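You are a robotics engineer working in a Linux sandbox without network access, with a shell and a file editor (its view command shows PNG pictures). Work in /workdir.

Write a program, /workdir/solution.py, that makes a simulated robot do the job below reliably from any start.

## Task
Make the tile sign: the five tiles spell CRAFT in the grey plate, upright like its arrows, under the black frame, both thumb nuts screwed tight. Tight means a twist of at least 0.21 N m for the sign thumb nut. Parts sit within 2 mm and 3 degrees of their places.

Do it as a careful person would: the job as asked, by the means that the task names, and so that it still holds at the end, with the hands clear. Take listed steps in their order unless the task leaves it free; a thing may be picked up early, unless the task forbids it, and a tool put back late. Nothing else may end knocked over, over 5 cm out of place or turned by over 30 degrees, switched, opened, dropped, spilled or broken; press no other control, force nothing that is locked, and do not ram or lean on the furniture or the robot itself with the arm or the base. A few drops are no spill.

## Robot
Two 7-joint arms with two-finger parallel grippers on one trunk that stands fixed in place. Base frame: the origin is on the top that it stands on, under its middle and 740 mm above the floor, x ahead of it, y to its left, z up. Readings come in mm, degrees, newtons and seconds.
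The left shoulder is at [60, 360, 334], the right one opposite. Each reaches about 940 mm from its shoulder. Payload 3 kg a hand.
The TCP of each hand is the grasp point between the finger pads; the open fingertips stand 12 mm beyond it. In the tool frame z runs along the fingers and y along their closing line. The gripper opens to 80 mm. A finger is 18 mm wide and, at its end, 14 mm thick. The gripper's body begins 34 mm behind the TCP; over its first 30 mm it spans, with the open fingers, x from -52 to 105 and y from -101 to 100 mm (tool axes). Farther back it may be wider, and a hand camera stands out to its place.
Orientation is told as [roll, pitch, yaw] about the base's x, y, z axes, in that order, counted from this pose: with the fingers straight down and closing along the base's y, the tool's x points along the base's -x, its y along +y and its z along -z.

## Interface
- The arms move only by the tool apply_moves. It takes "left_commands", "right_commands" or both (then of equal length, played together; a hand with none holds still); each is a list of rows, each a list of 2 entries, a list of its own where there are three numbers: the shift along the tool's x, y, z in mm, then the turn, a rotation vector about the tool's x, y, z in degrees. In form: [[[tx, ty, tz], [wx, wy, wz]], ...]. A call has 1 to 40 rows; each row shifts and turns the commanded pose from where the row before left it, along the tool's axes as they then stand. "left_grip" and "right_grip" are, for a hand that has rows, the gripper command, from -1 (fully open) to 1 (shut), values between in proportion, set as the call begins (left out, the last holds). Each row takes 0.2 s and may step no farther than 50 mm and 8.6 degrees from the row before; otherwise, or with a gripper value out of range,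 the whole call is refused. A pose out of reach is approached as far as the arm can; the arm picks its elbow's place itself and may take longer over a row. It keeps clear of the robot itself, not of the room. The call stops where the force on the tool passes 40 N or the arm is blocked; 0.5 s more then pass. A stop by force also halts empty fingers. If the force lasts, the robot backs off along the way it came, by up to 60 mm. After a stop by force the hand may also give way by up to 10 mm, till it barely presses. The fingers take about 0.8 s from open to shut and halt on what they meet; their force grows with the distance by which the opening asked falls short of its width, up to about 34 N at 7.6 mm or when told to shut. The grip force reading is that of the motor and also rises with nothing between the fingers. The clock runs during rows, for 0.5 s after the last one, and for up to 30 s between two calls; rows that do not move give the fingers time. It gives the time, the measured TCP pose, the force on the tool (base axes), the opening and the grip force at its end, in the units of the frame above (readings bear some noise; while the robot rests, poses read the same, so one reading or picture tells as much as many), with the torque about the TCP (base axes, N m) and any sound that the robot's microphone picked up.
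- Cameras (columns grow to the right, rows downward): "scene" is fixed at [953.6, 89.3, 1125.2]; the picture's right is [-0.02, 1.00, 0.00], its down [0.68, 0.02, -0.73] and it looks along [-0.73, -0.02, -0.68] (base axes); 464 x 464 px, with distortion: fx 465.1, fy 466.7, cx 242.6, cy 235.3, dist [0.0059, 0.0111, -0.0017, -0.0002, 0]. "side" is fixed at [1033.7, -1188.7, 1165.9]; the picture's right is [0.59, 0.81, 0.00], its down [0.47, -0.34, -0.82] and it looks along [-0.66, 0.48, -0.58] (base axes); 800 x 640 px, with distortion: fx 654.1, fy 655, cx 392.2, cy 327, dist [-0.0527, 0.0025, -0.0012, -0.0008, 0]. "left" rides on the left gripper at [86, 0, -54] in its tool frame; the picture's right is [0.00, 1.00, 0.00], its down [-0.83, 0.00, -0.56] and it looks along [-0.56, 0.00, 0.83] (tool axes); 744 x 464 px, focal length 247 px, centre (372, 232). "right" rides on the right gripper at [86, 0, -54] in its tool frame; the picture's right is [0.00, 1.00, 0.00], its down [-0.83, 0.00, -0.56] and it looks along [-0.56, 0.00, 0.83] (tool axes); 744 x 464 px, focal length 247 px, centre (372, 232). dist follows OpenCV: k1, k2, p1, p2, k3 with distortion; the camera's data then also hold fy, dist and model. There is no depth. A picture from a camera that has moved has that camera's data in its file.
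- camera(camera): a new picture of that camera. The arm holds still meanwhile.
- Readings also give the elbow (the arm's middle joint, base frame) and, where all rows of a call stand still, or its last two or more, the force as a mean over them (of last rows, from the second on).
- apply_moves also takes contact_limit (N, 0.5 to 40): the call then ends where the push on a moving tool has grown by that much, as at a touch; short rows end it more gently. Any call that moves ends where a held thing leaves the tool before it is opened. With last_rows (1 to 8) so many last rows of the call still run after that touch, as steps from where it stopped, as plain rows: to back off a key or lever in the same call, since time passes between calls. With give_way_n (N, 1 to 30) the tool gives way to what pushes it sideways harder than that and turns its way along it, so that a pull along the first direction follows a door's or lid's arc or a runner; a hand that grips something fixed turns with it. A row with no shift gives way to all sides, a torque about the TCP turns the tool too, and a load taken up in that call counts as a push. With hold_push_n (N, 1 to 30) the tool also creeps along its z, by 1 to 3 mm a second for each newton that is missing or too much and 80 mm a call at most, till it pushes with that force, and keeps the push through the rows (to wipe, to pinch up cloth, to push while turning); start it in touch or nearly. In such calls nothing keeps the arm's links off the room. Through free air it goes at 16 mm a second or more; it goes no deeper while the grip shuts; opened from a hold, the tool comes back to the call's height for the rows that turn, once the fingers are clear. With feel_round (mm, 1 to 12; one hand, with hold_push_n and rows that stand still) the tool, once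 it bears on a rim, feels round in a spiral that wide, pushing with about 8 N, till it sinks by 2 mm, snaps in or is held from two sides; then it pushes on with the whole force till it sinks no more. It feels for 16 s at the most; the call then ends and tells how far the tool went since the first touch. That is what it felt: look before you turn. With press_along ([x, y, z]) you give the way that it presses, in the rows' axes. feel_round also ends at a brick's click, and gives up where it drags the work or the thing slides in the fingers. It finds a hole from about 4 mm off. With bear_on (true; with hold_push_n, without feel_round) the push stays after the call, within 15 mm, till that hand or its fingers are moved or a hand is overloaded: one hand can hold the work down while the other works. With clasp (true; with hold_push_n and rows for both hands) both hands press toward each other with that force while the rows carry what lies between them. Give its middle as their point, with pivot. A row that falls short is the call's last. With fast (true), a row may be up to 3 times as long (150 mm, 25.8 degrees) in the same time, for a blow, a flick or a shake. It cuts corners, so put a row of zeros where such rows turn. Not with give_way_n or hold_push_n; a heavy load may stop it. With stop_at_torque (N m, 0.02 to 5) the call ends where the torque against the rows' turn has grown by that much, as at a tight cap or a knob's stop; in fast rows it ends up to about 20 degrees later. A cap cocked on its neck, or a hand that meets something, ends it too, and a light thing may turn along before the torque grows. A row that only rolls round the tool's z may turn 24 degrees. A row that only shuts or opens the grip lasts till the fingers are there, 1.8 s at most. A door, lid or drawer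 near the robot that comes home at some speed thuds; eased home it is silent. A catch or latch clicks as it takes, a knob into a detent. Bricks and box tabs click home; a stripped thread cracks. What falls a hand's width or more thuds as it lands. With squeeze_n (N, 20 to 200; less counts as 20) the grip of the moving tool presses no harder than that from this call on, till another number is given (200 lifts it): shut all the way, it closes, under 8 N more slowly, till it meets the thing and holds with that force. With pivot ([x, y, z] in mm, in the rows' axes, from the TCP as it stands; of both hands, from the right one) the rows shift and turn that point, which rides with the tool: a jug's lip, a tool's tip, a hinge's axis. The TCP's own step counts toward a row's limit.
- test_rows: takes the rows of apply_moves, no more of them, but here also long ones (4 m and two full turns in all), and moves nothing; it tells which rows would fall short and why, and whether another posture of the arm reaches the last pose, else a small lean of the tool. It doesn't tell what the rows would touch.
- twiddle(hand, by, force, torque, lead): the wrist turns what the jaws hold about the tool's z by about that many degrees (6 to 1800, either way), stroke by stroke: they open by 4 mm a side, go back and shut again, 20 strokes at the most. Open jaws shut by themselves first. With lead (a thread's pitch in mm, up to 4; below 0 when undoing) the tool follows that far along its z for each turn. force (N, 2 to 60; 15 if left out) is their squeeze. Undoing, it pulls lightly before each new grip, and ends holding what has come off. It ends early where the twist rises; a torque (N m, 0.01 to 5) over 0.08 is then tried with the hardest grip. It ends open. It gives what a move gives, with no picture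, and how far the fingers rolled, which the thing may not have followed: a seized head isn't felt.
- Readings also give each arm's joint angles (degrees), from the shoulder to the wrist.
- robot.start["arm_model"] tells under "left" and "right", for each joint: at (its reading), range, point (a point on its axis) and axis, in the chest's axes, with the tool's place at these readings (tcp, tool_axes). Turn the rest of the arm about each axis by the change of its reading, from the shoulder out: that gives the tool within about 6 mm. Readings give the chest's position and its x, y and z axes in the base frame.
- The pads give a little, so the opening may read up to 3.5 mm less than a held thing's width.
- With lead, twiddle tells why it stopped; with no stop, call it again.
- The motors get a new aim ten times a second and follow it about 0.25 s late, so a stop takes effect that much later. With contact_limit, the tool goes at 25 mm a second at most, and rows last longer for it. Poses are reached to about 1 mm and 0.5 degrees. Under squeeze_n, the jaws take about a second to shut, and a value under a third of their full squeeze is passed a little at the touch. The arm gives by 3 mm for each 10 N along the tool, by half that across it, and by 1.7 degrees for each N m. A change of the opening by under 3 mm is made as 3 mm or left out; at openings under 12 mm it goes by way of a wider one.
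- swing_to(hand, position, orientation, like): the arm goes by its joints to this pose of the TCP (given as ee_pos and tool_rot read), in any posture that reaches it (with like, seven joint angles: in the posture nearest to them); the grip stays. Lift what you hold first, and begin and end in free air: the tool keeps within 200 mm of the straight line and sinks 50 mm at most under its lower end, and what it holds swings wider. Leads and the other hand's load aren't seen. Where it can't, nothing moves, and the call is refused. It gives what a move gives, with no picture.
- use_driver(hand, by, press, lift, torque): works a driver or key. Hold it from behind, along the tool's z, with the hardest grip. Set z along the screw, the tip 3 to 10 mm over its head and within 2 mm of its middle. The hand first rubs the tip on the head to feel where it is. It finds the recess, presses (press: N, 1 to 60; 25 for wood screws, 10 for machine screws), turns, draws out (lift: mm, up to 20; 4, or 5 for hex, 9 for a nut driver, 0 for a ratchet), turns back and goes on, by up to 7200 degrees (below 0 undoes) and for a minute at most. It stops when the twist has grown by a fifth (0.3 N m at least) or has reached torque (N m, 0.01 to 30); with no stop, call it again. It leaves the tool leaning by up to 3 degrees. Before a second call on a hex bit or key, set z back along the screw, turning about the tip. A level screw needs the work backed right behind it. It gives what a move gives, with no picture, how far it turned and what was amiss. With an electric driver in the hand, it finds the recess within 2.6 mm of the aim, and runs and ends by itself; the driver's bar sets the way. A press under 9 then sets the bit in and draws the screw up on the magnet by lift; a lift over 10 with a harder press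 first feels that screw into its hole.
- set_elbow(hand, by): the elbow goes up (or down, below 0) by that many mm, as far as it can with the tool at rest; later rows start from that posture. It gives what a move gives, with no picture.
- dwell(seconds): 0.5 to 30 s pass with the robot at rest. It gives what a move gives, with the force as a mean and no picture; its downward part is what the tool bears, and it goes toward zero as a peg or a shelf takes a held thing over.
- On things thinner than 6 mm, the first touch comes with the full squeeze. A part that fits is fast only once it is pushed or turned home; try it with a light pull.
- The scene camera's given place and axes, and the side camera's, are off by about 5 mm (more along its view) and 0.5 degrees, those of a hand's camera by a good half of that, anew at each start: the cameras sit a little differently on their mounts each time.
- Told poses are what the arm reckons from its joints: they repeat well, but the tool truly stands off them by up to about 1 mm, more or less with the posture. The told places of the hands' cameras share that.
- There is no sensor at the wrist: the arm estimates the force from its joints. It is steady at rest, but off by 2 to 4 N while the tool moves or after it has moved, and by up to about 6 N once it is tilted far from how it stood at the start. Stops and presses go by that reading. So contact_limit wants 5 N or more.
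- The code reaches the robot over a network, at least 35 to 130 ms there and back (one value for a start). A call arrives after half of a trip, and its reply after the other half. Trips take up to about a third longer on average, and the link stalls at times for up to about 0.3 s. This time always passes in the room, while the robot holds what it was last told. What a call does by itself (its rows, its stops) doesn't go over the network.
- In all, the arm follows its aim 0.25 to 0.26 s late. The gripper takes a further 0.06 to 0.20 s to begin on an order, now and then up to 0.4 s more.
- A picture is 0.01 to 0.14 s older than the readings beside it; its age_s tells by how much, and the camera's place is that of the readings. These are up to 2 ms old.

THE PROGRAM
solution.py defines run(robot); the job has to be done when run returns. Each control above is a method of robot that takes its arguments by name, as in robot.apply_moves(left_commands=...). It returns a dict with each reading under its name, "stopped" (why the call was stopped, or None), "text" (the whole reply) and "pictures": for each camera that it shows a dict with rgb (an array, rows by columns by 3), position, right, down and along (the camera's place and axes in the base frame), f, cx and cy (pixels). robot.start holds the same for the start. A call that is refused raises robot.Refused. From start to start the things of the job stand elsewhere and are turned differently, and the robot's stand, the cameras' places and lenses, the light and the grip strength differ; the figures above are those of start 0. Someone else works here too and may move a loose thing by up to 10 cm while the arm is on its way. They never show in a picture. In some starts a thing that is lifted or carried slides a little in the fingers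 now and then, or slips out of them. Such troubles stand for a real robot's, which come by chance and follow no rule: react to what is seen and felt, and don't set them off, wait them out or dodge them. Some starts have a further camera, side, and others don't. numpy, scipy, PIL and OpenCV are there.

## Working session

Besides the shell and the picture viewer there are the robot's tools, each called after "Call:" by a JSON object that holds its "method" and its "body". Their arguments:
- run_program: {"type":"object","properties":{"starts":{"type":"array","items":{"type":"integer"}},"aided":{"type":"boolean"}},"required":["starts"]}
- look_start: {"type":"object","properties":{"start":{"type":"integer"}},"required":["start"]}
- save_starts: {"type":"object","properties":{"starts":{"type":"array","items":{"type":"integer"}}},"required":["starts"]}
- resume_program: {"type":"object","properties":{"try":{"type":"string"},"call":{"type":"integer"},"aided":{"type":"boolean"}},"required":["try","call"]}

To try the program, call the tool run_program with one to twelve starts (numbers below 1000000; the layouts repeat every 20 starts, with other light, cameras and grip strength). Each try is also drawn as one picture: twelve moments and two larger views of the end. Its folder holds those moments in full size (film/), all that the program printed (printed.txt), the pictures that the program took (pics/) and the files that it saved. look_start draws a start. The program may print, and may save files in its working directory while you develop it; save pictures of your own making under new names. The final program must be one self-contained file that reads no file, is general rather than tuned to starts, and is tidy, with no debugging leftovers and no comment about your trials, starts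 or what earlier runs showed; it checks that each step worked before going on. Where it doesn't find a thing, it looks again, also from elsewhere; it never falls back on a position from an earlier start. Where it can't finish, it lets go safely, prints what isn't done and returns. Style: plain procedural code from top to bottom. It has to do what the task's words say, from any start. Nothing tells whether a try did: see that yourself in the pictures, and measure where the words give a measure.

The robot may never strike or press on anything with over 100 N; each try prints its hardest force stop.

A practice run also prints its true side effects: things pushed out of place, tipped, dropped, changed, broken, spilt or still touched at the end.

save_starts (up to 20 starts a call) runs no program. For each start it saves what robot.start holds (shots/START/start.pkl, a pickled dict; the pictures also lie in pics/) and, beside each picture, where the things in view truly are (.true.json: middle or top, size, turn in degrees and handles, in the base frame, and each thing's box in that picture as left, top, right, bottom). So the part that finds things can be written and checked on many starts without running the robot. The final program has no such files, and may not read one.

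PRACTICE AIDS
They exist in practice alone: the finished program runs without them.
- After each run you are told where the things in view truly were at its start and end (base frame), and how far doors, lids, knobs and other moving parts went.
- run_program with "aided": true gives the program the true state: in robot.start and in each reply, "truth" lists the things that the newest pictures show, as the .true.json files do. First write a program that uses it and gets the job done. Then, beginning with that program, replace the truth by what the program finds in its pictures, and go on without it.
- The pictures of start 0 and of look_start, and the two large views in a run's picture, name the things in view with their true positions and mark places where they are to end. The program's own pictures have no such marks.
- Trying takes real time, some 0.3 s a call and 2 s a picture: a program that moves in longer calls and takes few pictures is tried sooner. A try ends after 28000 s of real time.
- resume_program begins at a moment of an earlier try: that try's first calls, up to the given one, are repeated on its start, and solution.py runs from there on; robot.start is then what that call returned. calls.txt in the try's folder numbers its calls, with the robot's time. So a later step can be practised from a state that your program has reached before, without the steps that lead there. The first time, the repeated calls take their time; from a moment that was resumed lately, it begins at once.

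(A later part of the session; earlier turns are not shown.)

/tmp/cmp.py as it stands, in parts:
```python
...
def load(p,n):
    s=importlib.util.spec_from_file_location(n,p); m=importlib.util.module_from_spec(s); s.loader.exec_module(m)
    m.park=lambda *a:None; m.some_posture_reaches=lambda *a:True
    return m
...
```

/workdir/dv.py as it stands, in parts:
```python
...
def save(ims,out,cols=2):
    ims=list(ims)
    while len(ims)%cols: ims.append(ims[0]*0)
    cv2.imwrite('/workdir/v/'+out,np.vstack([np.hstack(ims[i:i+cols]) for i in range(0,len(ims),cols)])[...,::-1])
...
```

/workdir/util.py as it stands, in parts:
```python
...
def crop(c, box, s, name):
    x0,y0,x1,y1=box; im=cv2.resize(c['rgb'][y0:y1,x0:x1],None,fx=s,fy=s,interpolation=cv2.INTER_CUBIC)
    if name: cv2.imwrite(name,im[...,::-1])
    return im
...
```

```bash
cd /workdir && ls runs/055_start600 runs/055_start600/film && head -30 runs/055_start600/calls.txt | cut -c1-200 && grep -il "thud\|left the tool\|slip" runs/055_start*/calls.txt runs/055_start*/printed.txt; cmp solution.py bak/core_055.py && echo same
```

```text
runs/055_start600:
calls.txt
film
film.png
pics
printed.txt
solution.py

runs/055_start600/film:
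00_0s.png
01_36s.png
02_72s.png
03_100s.png
04_125s.png
05_156s.png
06_209s.png
07_260s.png
08_321s.png
09_396s.png
10_517s.png
11_635s.png
1 1.9 s swing_to
2 6.7 s swing_to
3 6.8 s camera
4 22.1 s swing_to
5 22.2 s camera
6 29.0 s swing_to
7 30.5 s swing_to
8 30.6 s camera
9 33.2 s swing_to
10 33.3 s camera
11 36.3 s swing_to
12 36.4 s camera
13 43.8 s swing_to
14 43.9 s camera
15 47.2 s swing_to
16 47.3 s camera
17 50.8 s swing_to
18 55.5 s swing_to
19 55.6 s camera
20 58.8 s swing_to
21 58.9 s camera
22 62.1 s swing_to
23 62.2 s camera
24 65.3 s swing_to
25 65.4 s camera
26 65.8 s test_rows
27 66.8 s apply_moves
28 72.4 s swing_to
29 72.5 s test_rows
30 74.4 s apply_moves
same
```

View /workdir/runs/055_start615/film.png

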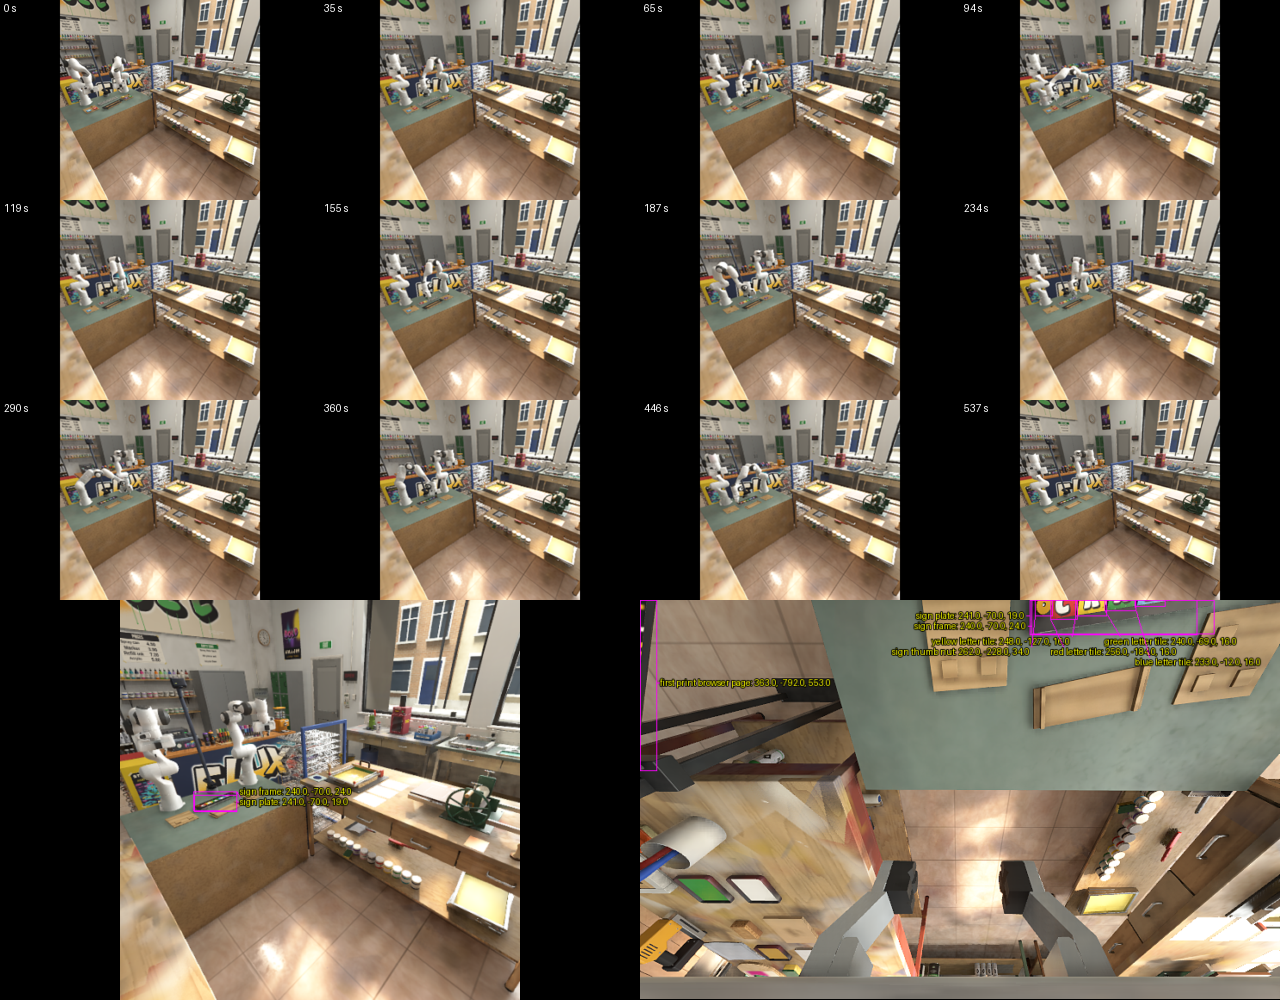

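```bash
cd /workdir && cat > /tmp/fin.py <<'EOF'
import glob, json, numpy as np, os, re
from PIL import Image, ImageDraw
runs = sorted(glob.glob('runs/055_start*'))
sheet = Image.new('RGB', (3*558, 4*348))
for k, r in enumerate(runs):
    pics = sorted(p for p in glob.glob(r+'/pics/*.png') if 'left' in p or 'right' in p)
    im = Image.open(pics[-1]).convert('RGB').resize((558,348))
    ImageDraw.Draw(im).text((4,4), r[-3:]+' '+os.path.basename(pics[-1]), fill=(255,255,0))
    sheet.paste(im, (k%3*558, k//3*348))
    calls = open(r+'/calls.txt').read().splitlines()
    print(r, len(pics), 'pics', len(calls), 'calls', sum('camera' in c for c in calls), 'camera calls')
sheet.save('v/fin055.png')
print(json.load(open(pics[-1][:-4]+'.json')).keys())
EOF
python3 /tmp/fin.py; ls runs/055_start600/pics | head -20
```

```text
runs/055_start600 59 pics 433 calls 57 camera calls
runs/055_start602 48 pics 357 calls 46 camera calls
runs/055_start604 53 pics 383 calls 51 camera calls
runs/055_start608 48 pics 422 calls 46 camera calls
runs/055_start609 56 pics 397 calls 54 camera calls
runs/055_start610 53 pics 350 calls 51 camera calls
runs/055_start612 50 pics 429 calls 48 camera calls
runs/055_start613 50 pics 342 calls 48 camera calls
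runs/055_start614 65 pics 446 calls 63 camera calls
runs/055_start615 52 pics 330 calls 50 camera calls
runs/055_start616 47 pics 325 calls 45 camera calls
runs/055_start617 51 pics 335 calls 49 camera calls
dict_keys(['position', 'right', 'down', 'along', 'f', 'cx', 'cy', 'age_s'])
000_left.json
000_left.png
000_right.json
000_right.png
000_scene.json
000_scene.png
000_side.json
000_side.png
004_left.json
004_left.png
007_right.json
007_right.png
011_left.json
011_left.png
013_left.json
013_left.png
016_left.json
016_left.png
019_left.json
019_left.png
```

View /workdir/v/fin055.png

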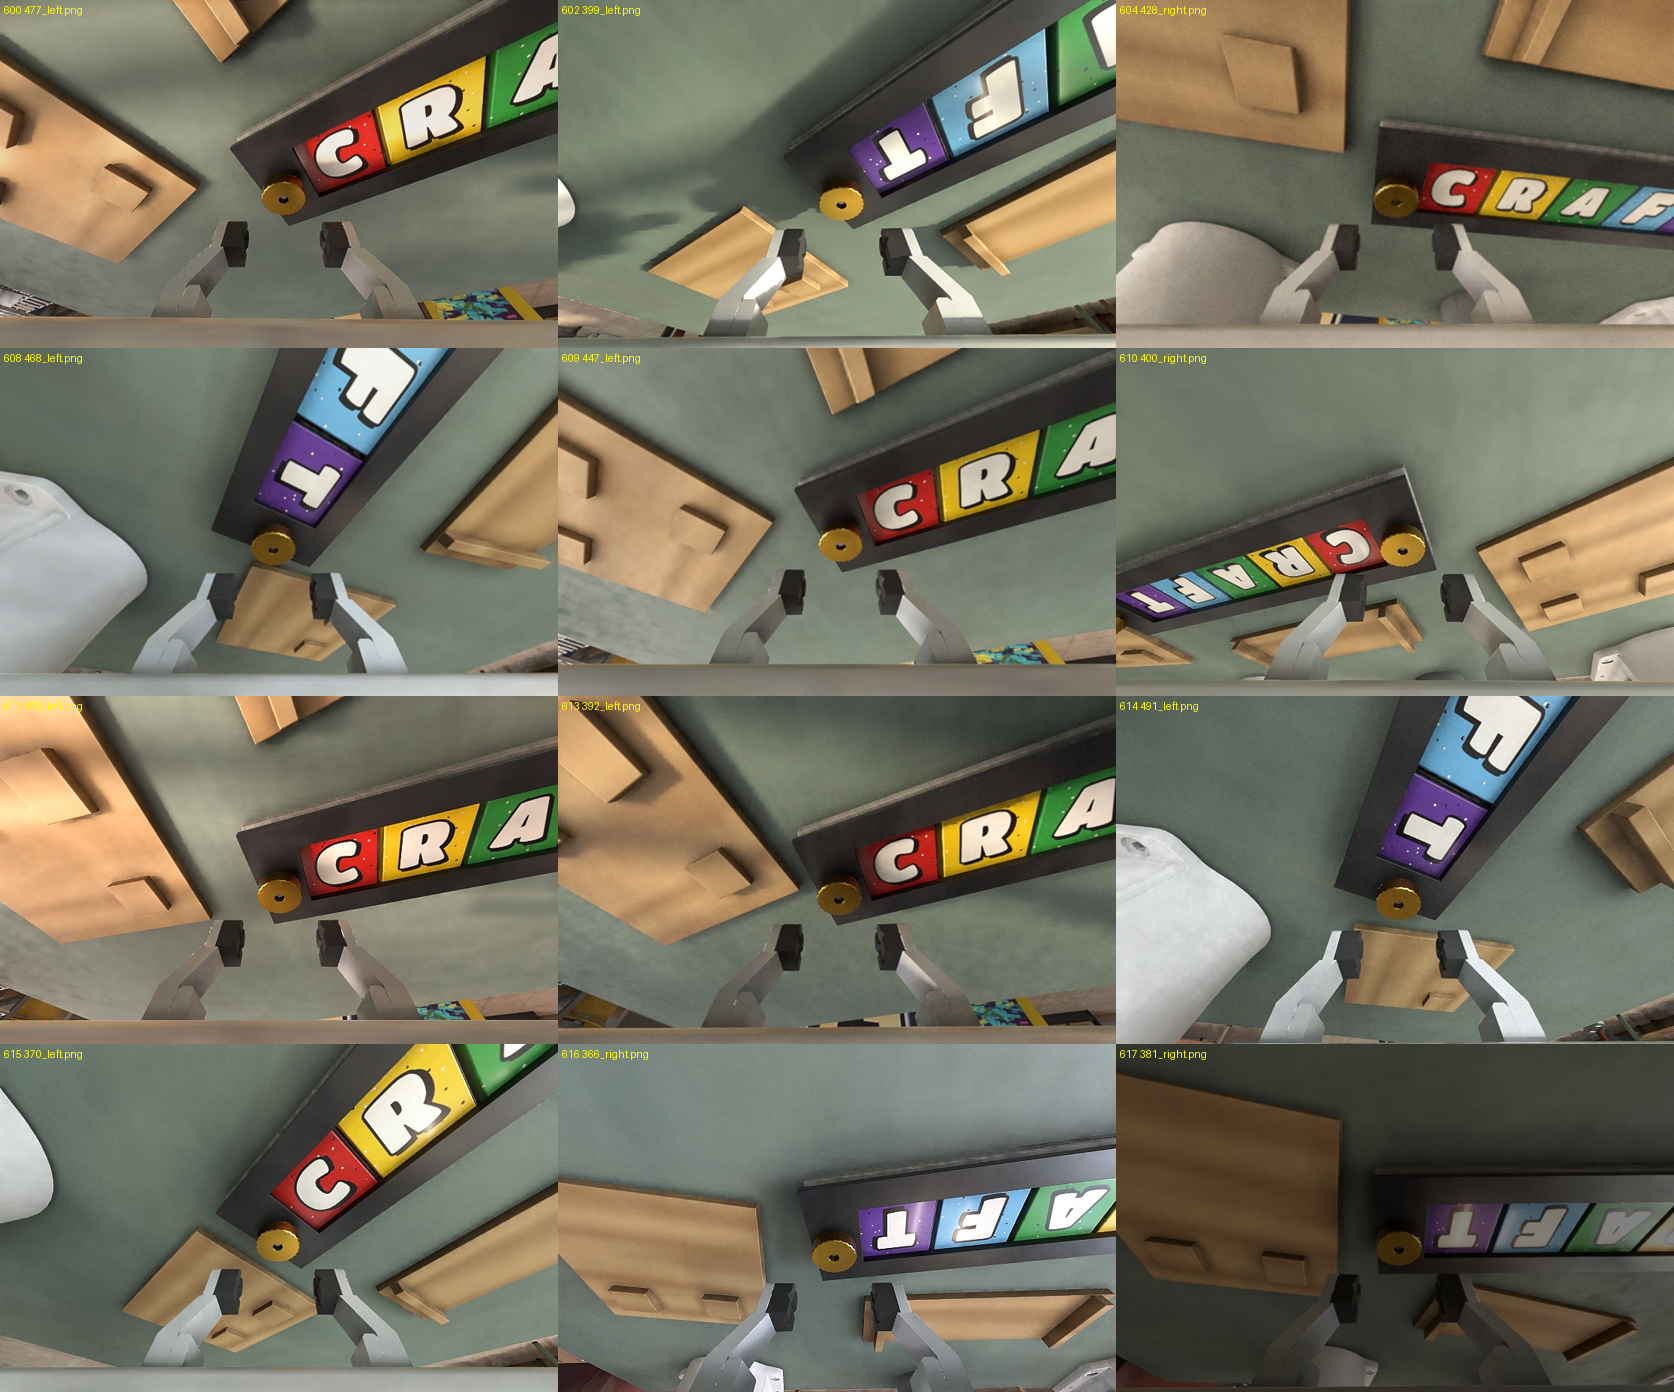

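```bash
cd /workdir && cat > /tmp/cs.py <<'EOF'
import glob, json, numpy as np, os, sys
from PIL import Image, ImageDraw
for s in sys.argv[1:]:
    r='runs/055_start'+s
    pics = sorted(p for p in glob.glob(r+'/pics/*.png') if ('left' in p or 'right' in p) and '/000_' not in p)
    W,H,C=224,140,8
    sheet = Image.new('RGB', (C*W, ((len(pics)-1)//C+1)*H))
    for k,p in enumerate(pics):
        im = Image.open(p).convert('RGB').resize((W,H), Image.LANCZOS)
        ImageDraw.Draw(im).text((2,2), os.path.basename(p)[:5], fill=(255,255,0))
        sheet.paste(im,(k%C*W,k//C*H))
    sheet.save('v/cs%s.png'%s)
EOF
python3 /tmp/cs.py 600 602 604 608 609 610 612 613 614 615 616 617
```

```text
(no output)
```

View /workdir/v/cs600.png

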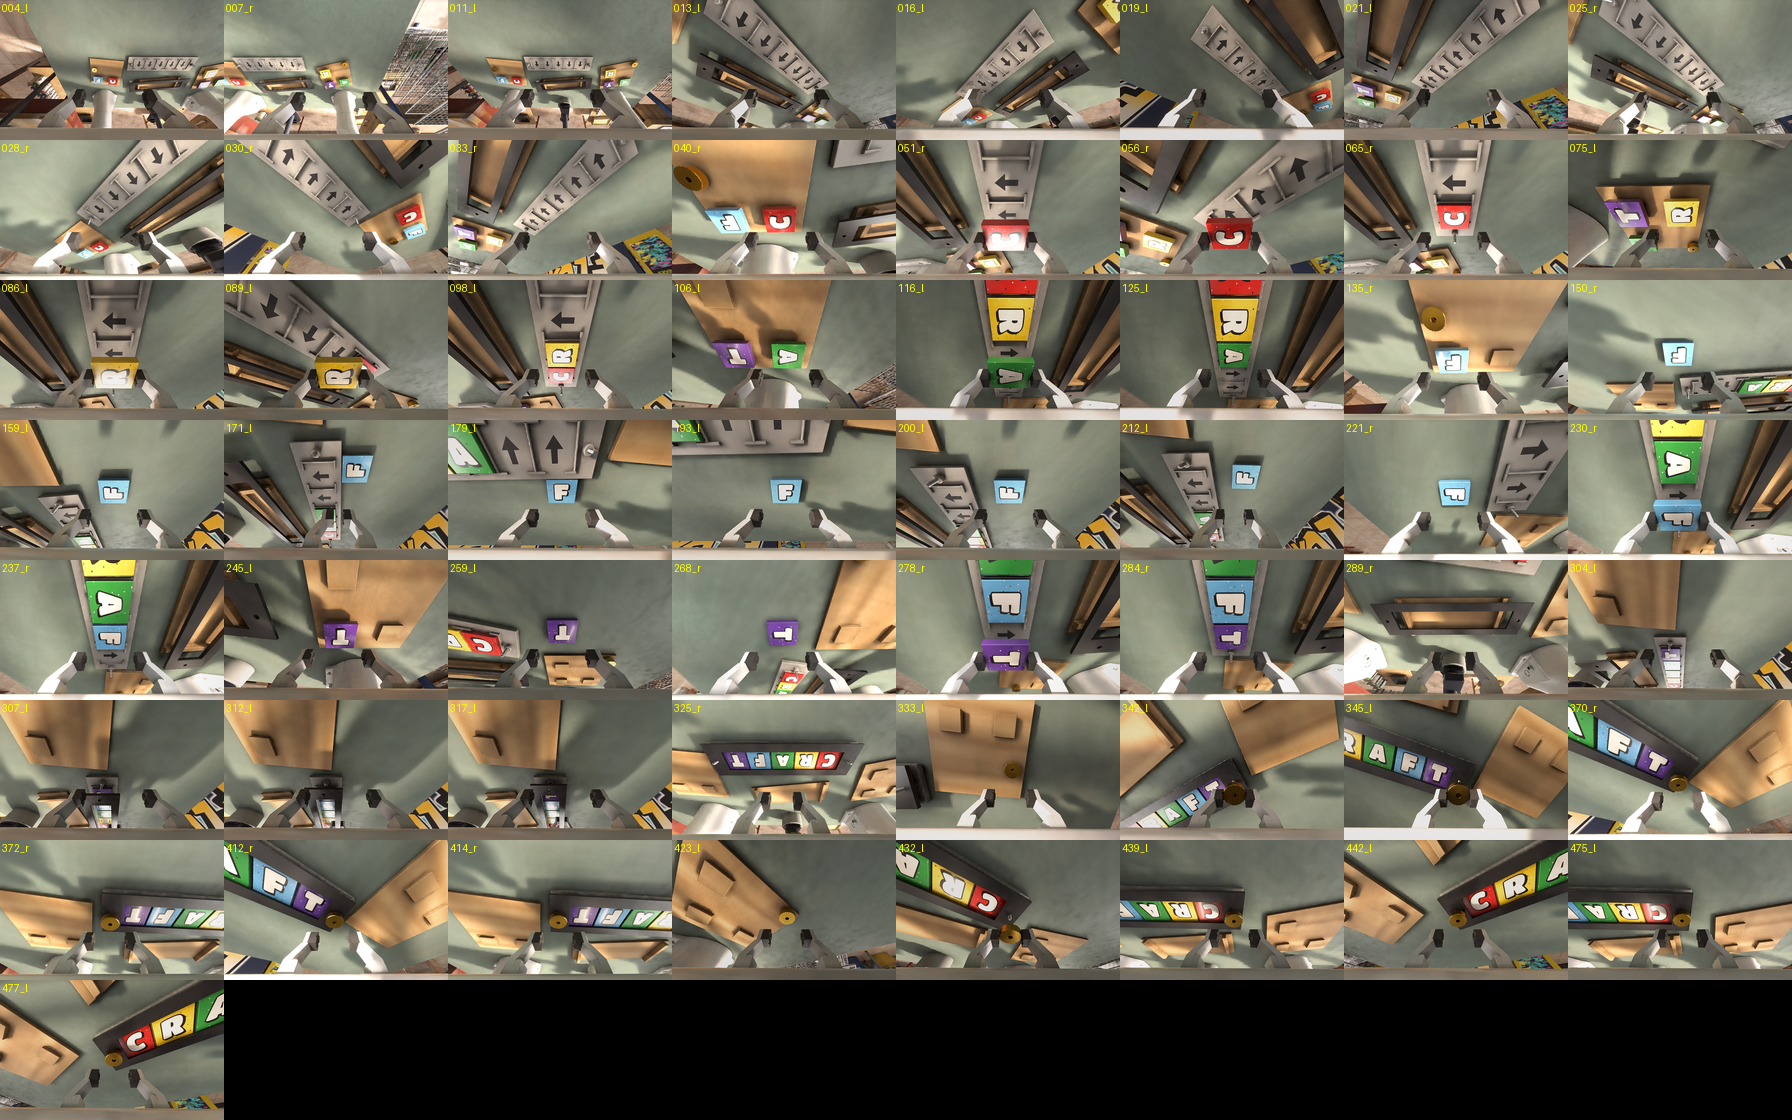

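View /workdir/v/cs614.png

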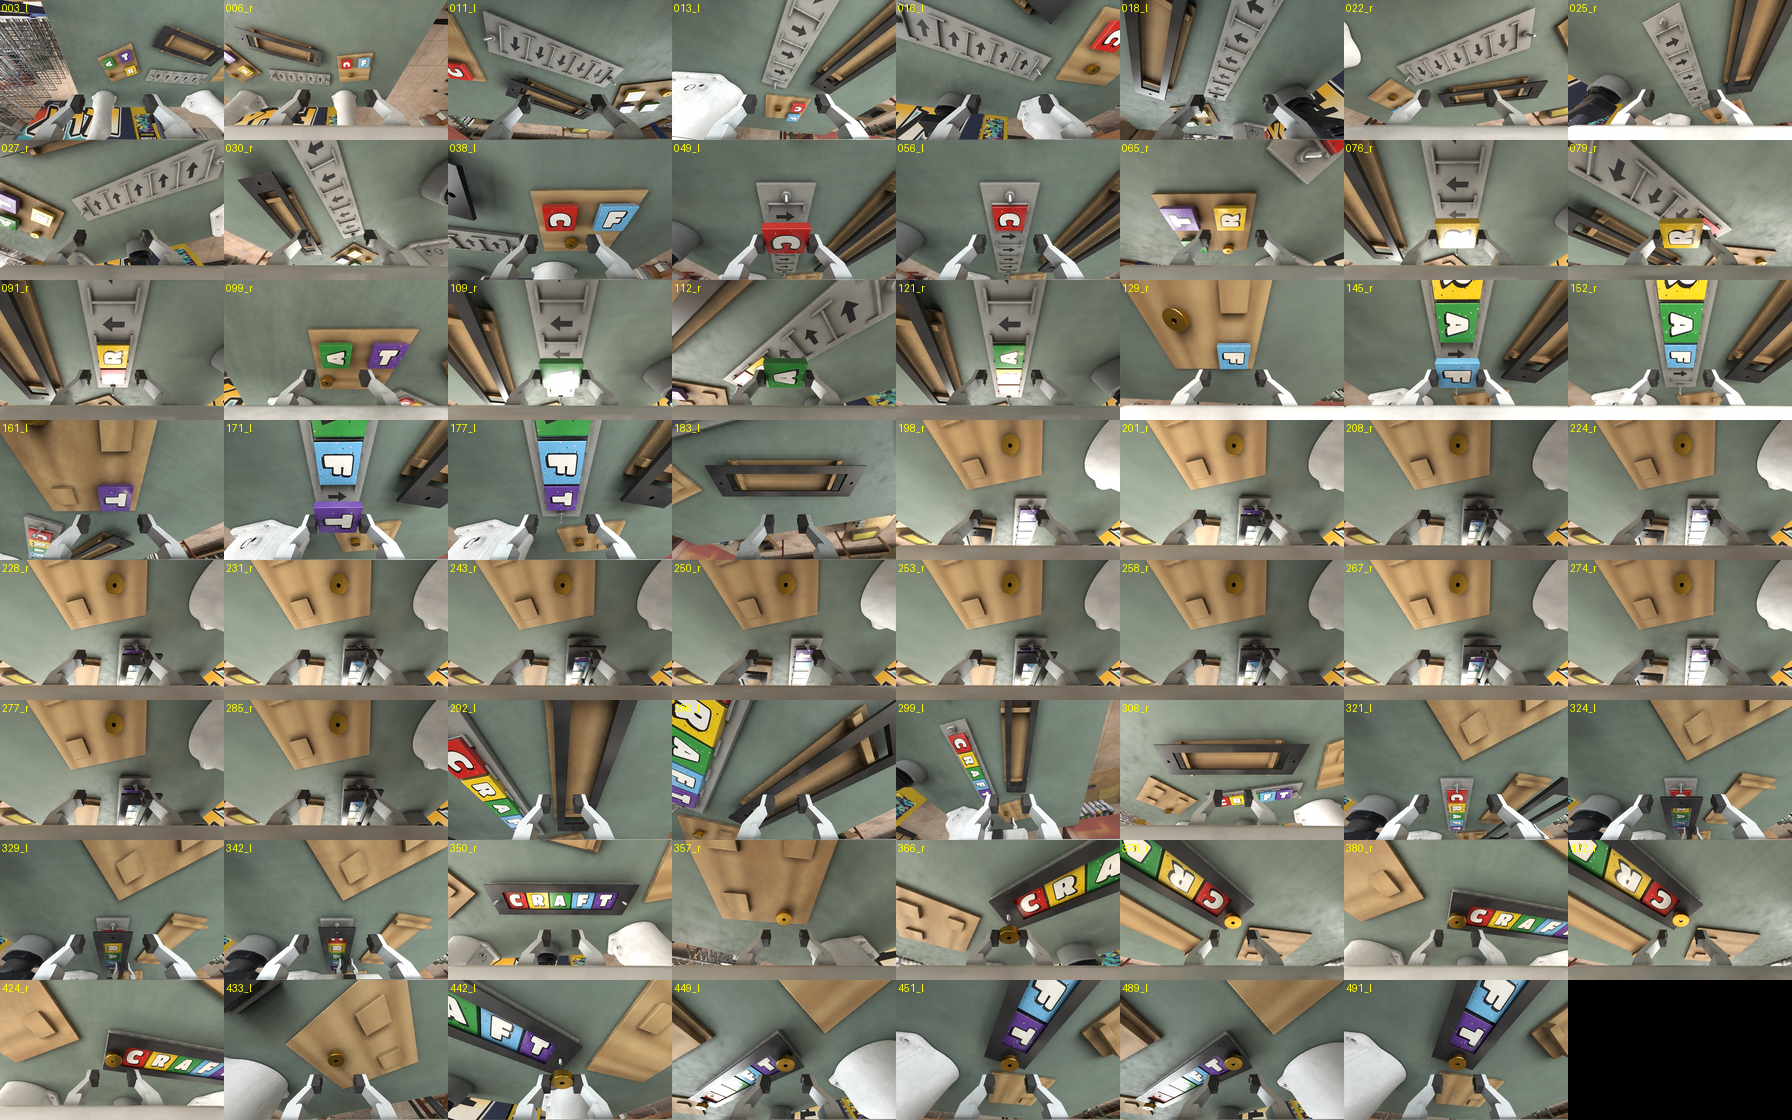

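View /workdir/v/cs609.png

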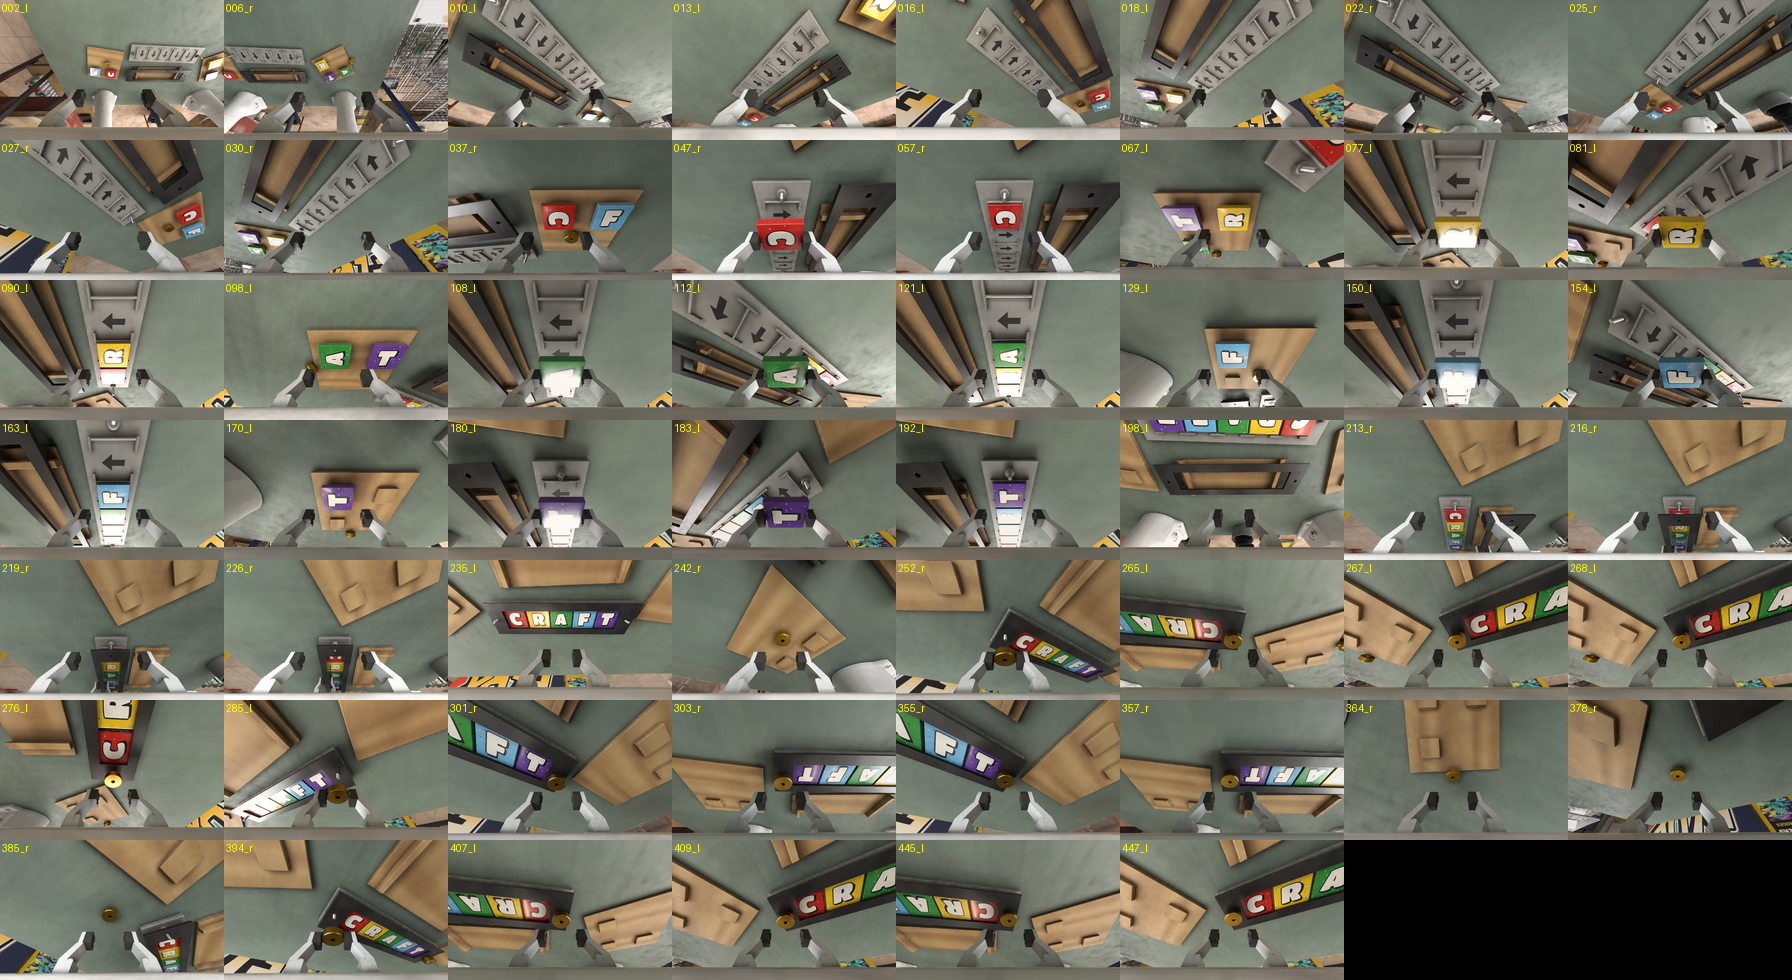

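View /workdir/v/cs604.png

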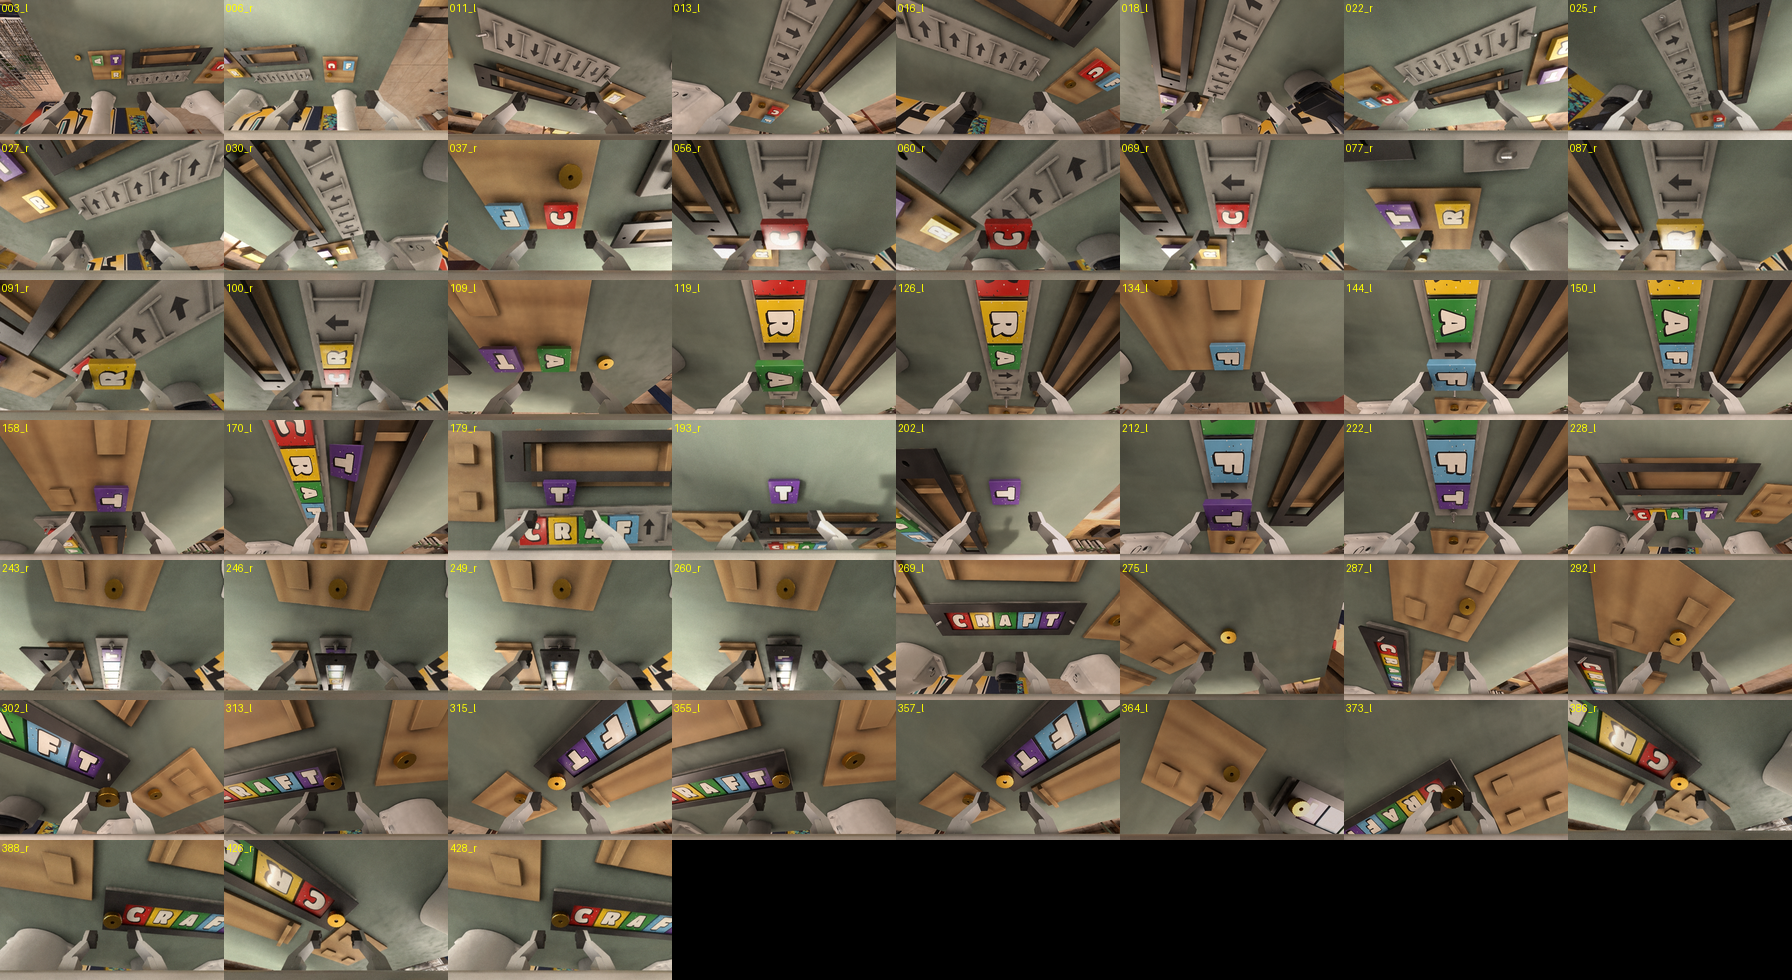

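View /workdir/v/cs612.png

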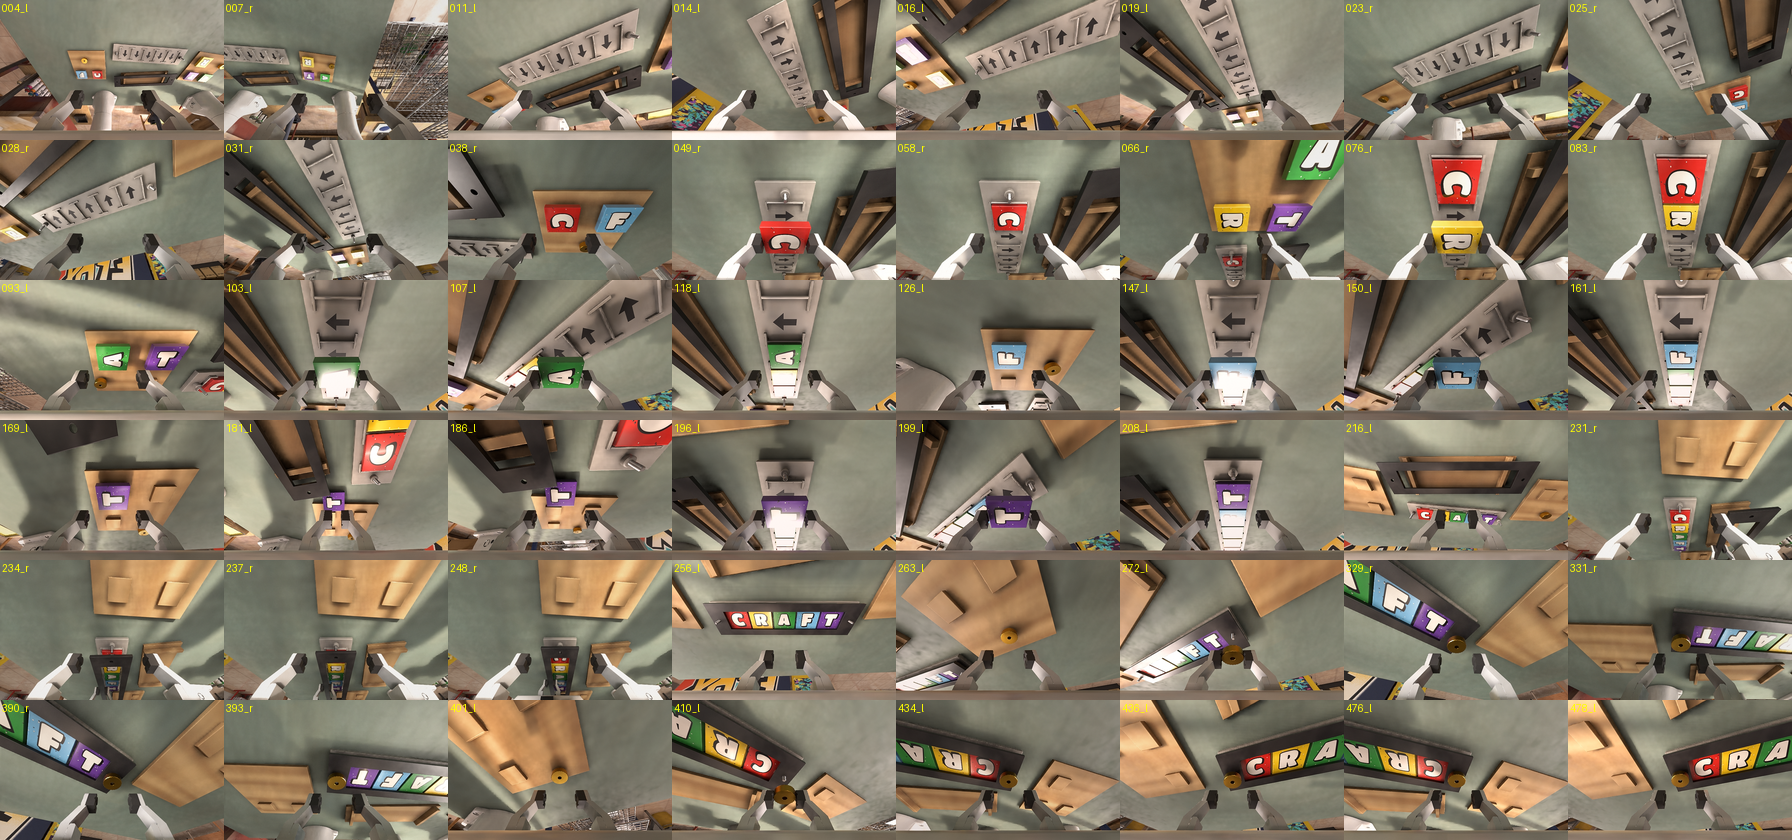

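View /workdir/v/cs608.png

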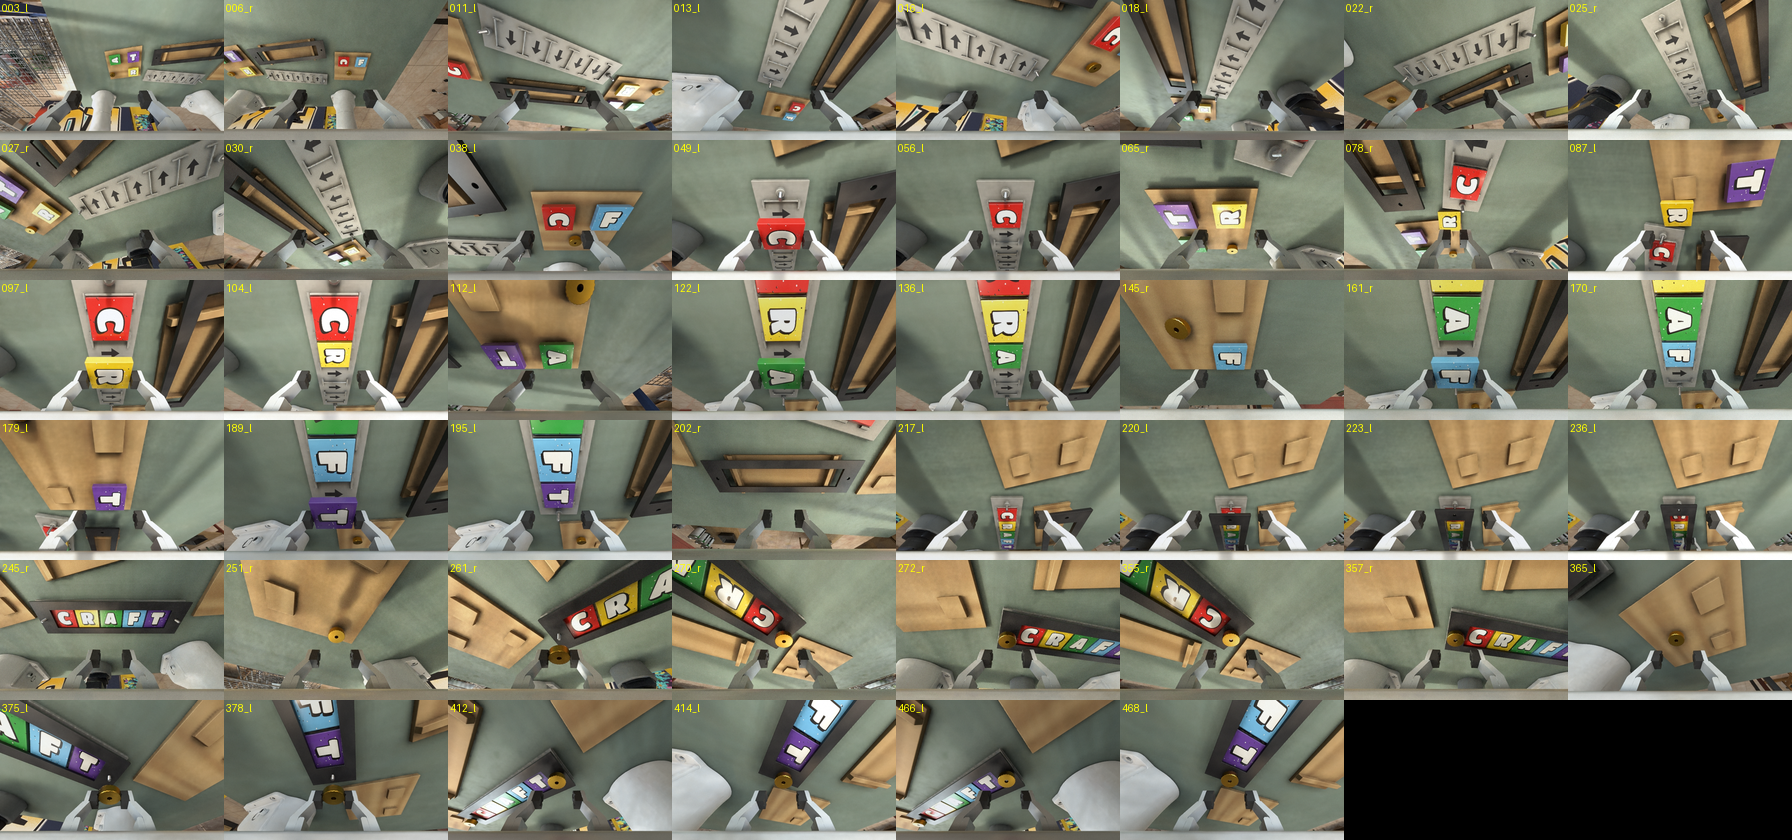

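```bash
cd /workdir && python3 - <<'EOF'
from PIL import Image
for name, group in (('a',('602','610')),('b',('613','615')),('c',('616','617'))):
    ims=[Image.open(f'v/cs{s}.png') for s in group]
    ims=[im.crop((0,140,im.width,im.height)) for im in ims]
    sheet=Image.new('RGB',(ims[0].width,sum(i.height for i in ims)+20),(255,255,255))
    y=0
    for im in ims: sheet.paste(im,(0,y)); y+=im.height+20
    sheet.save(f'v/cs_{name}.png')
EOF
```

```text
(no output)
```

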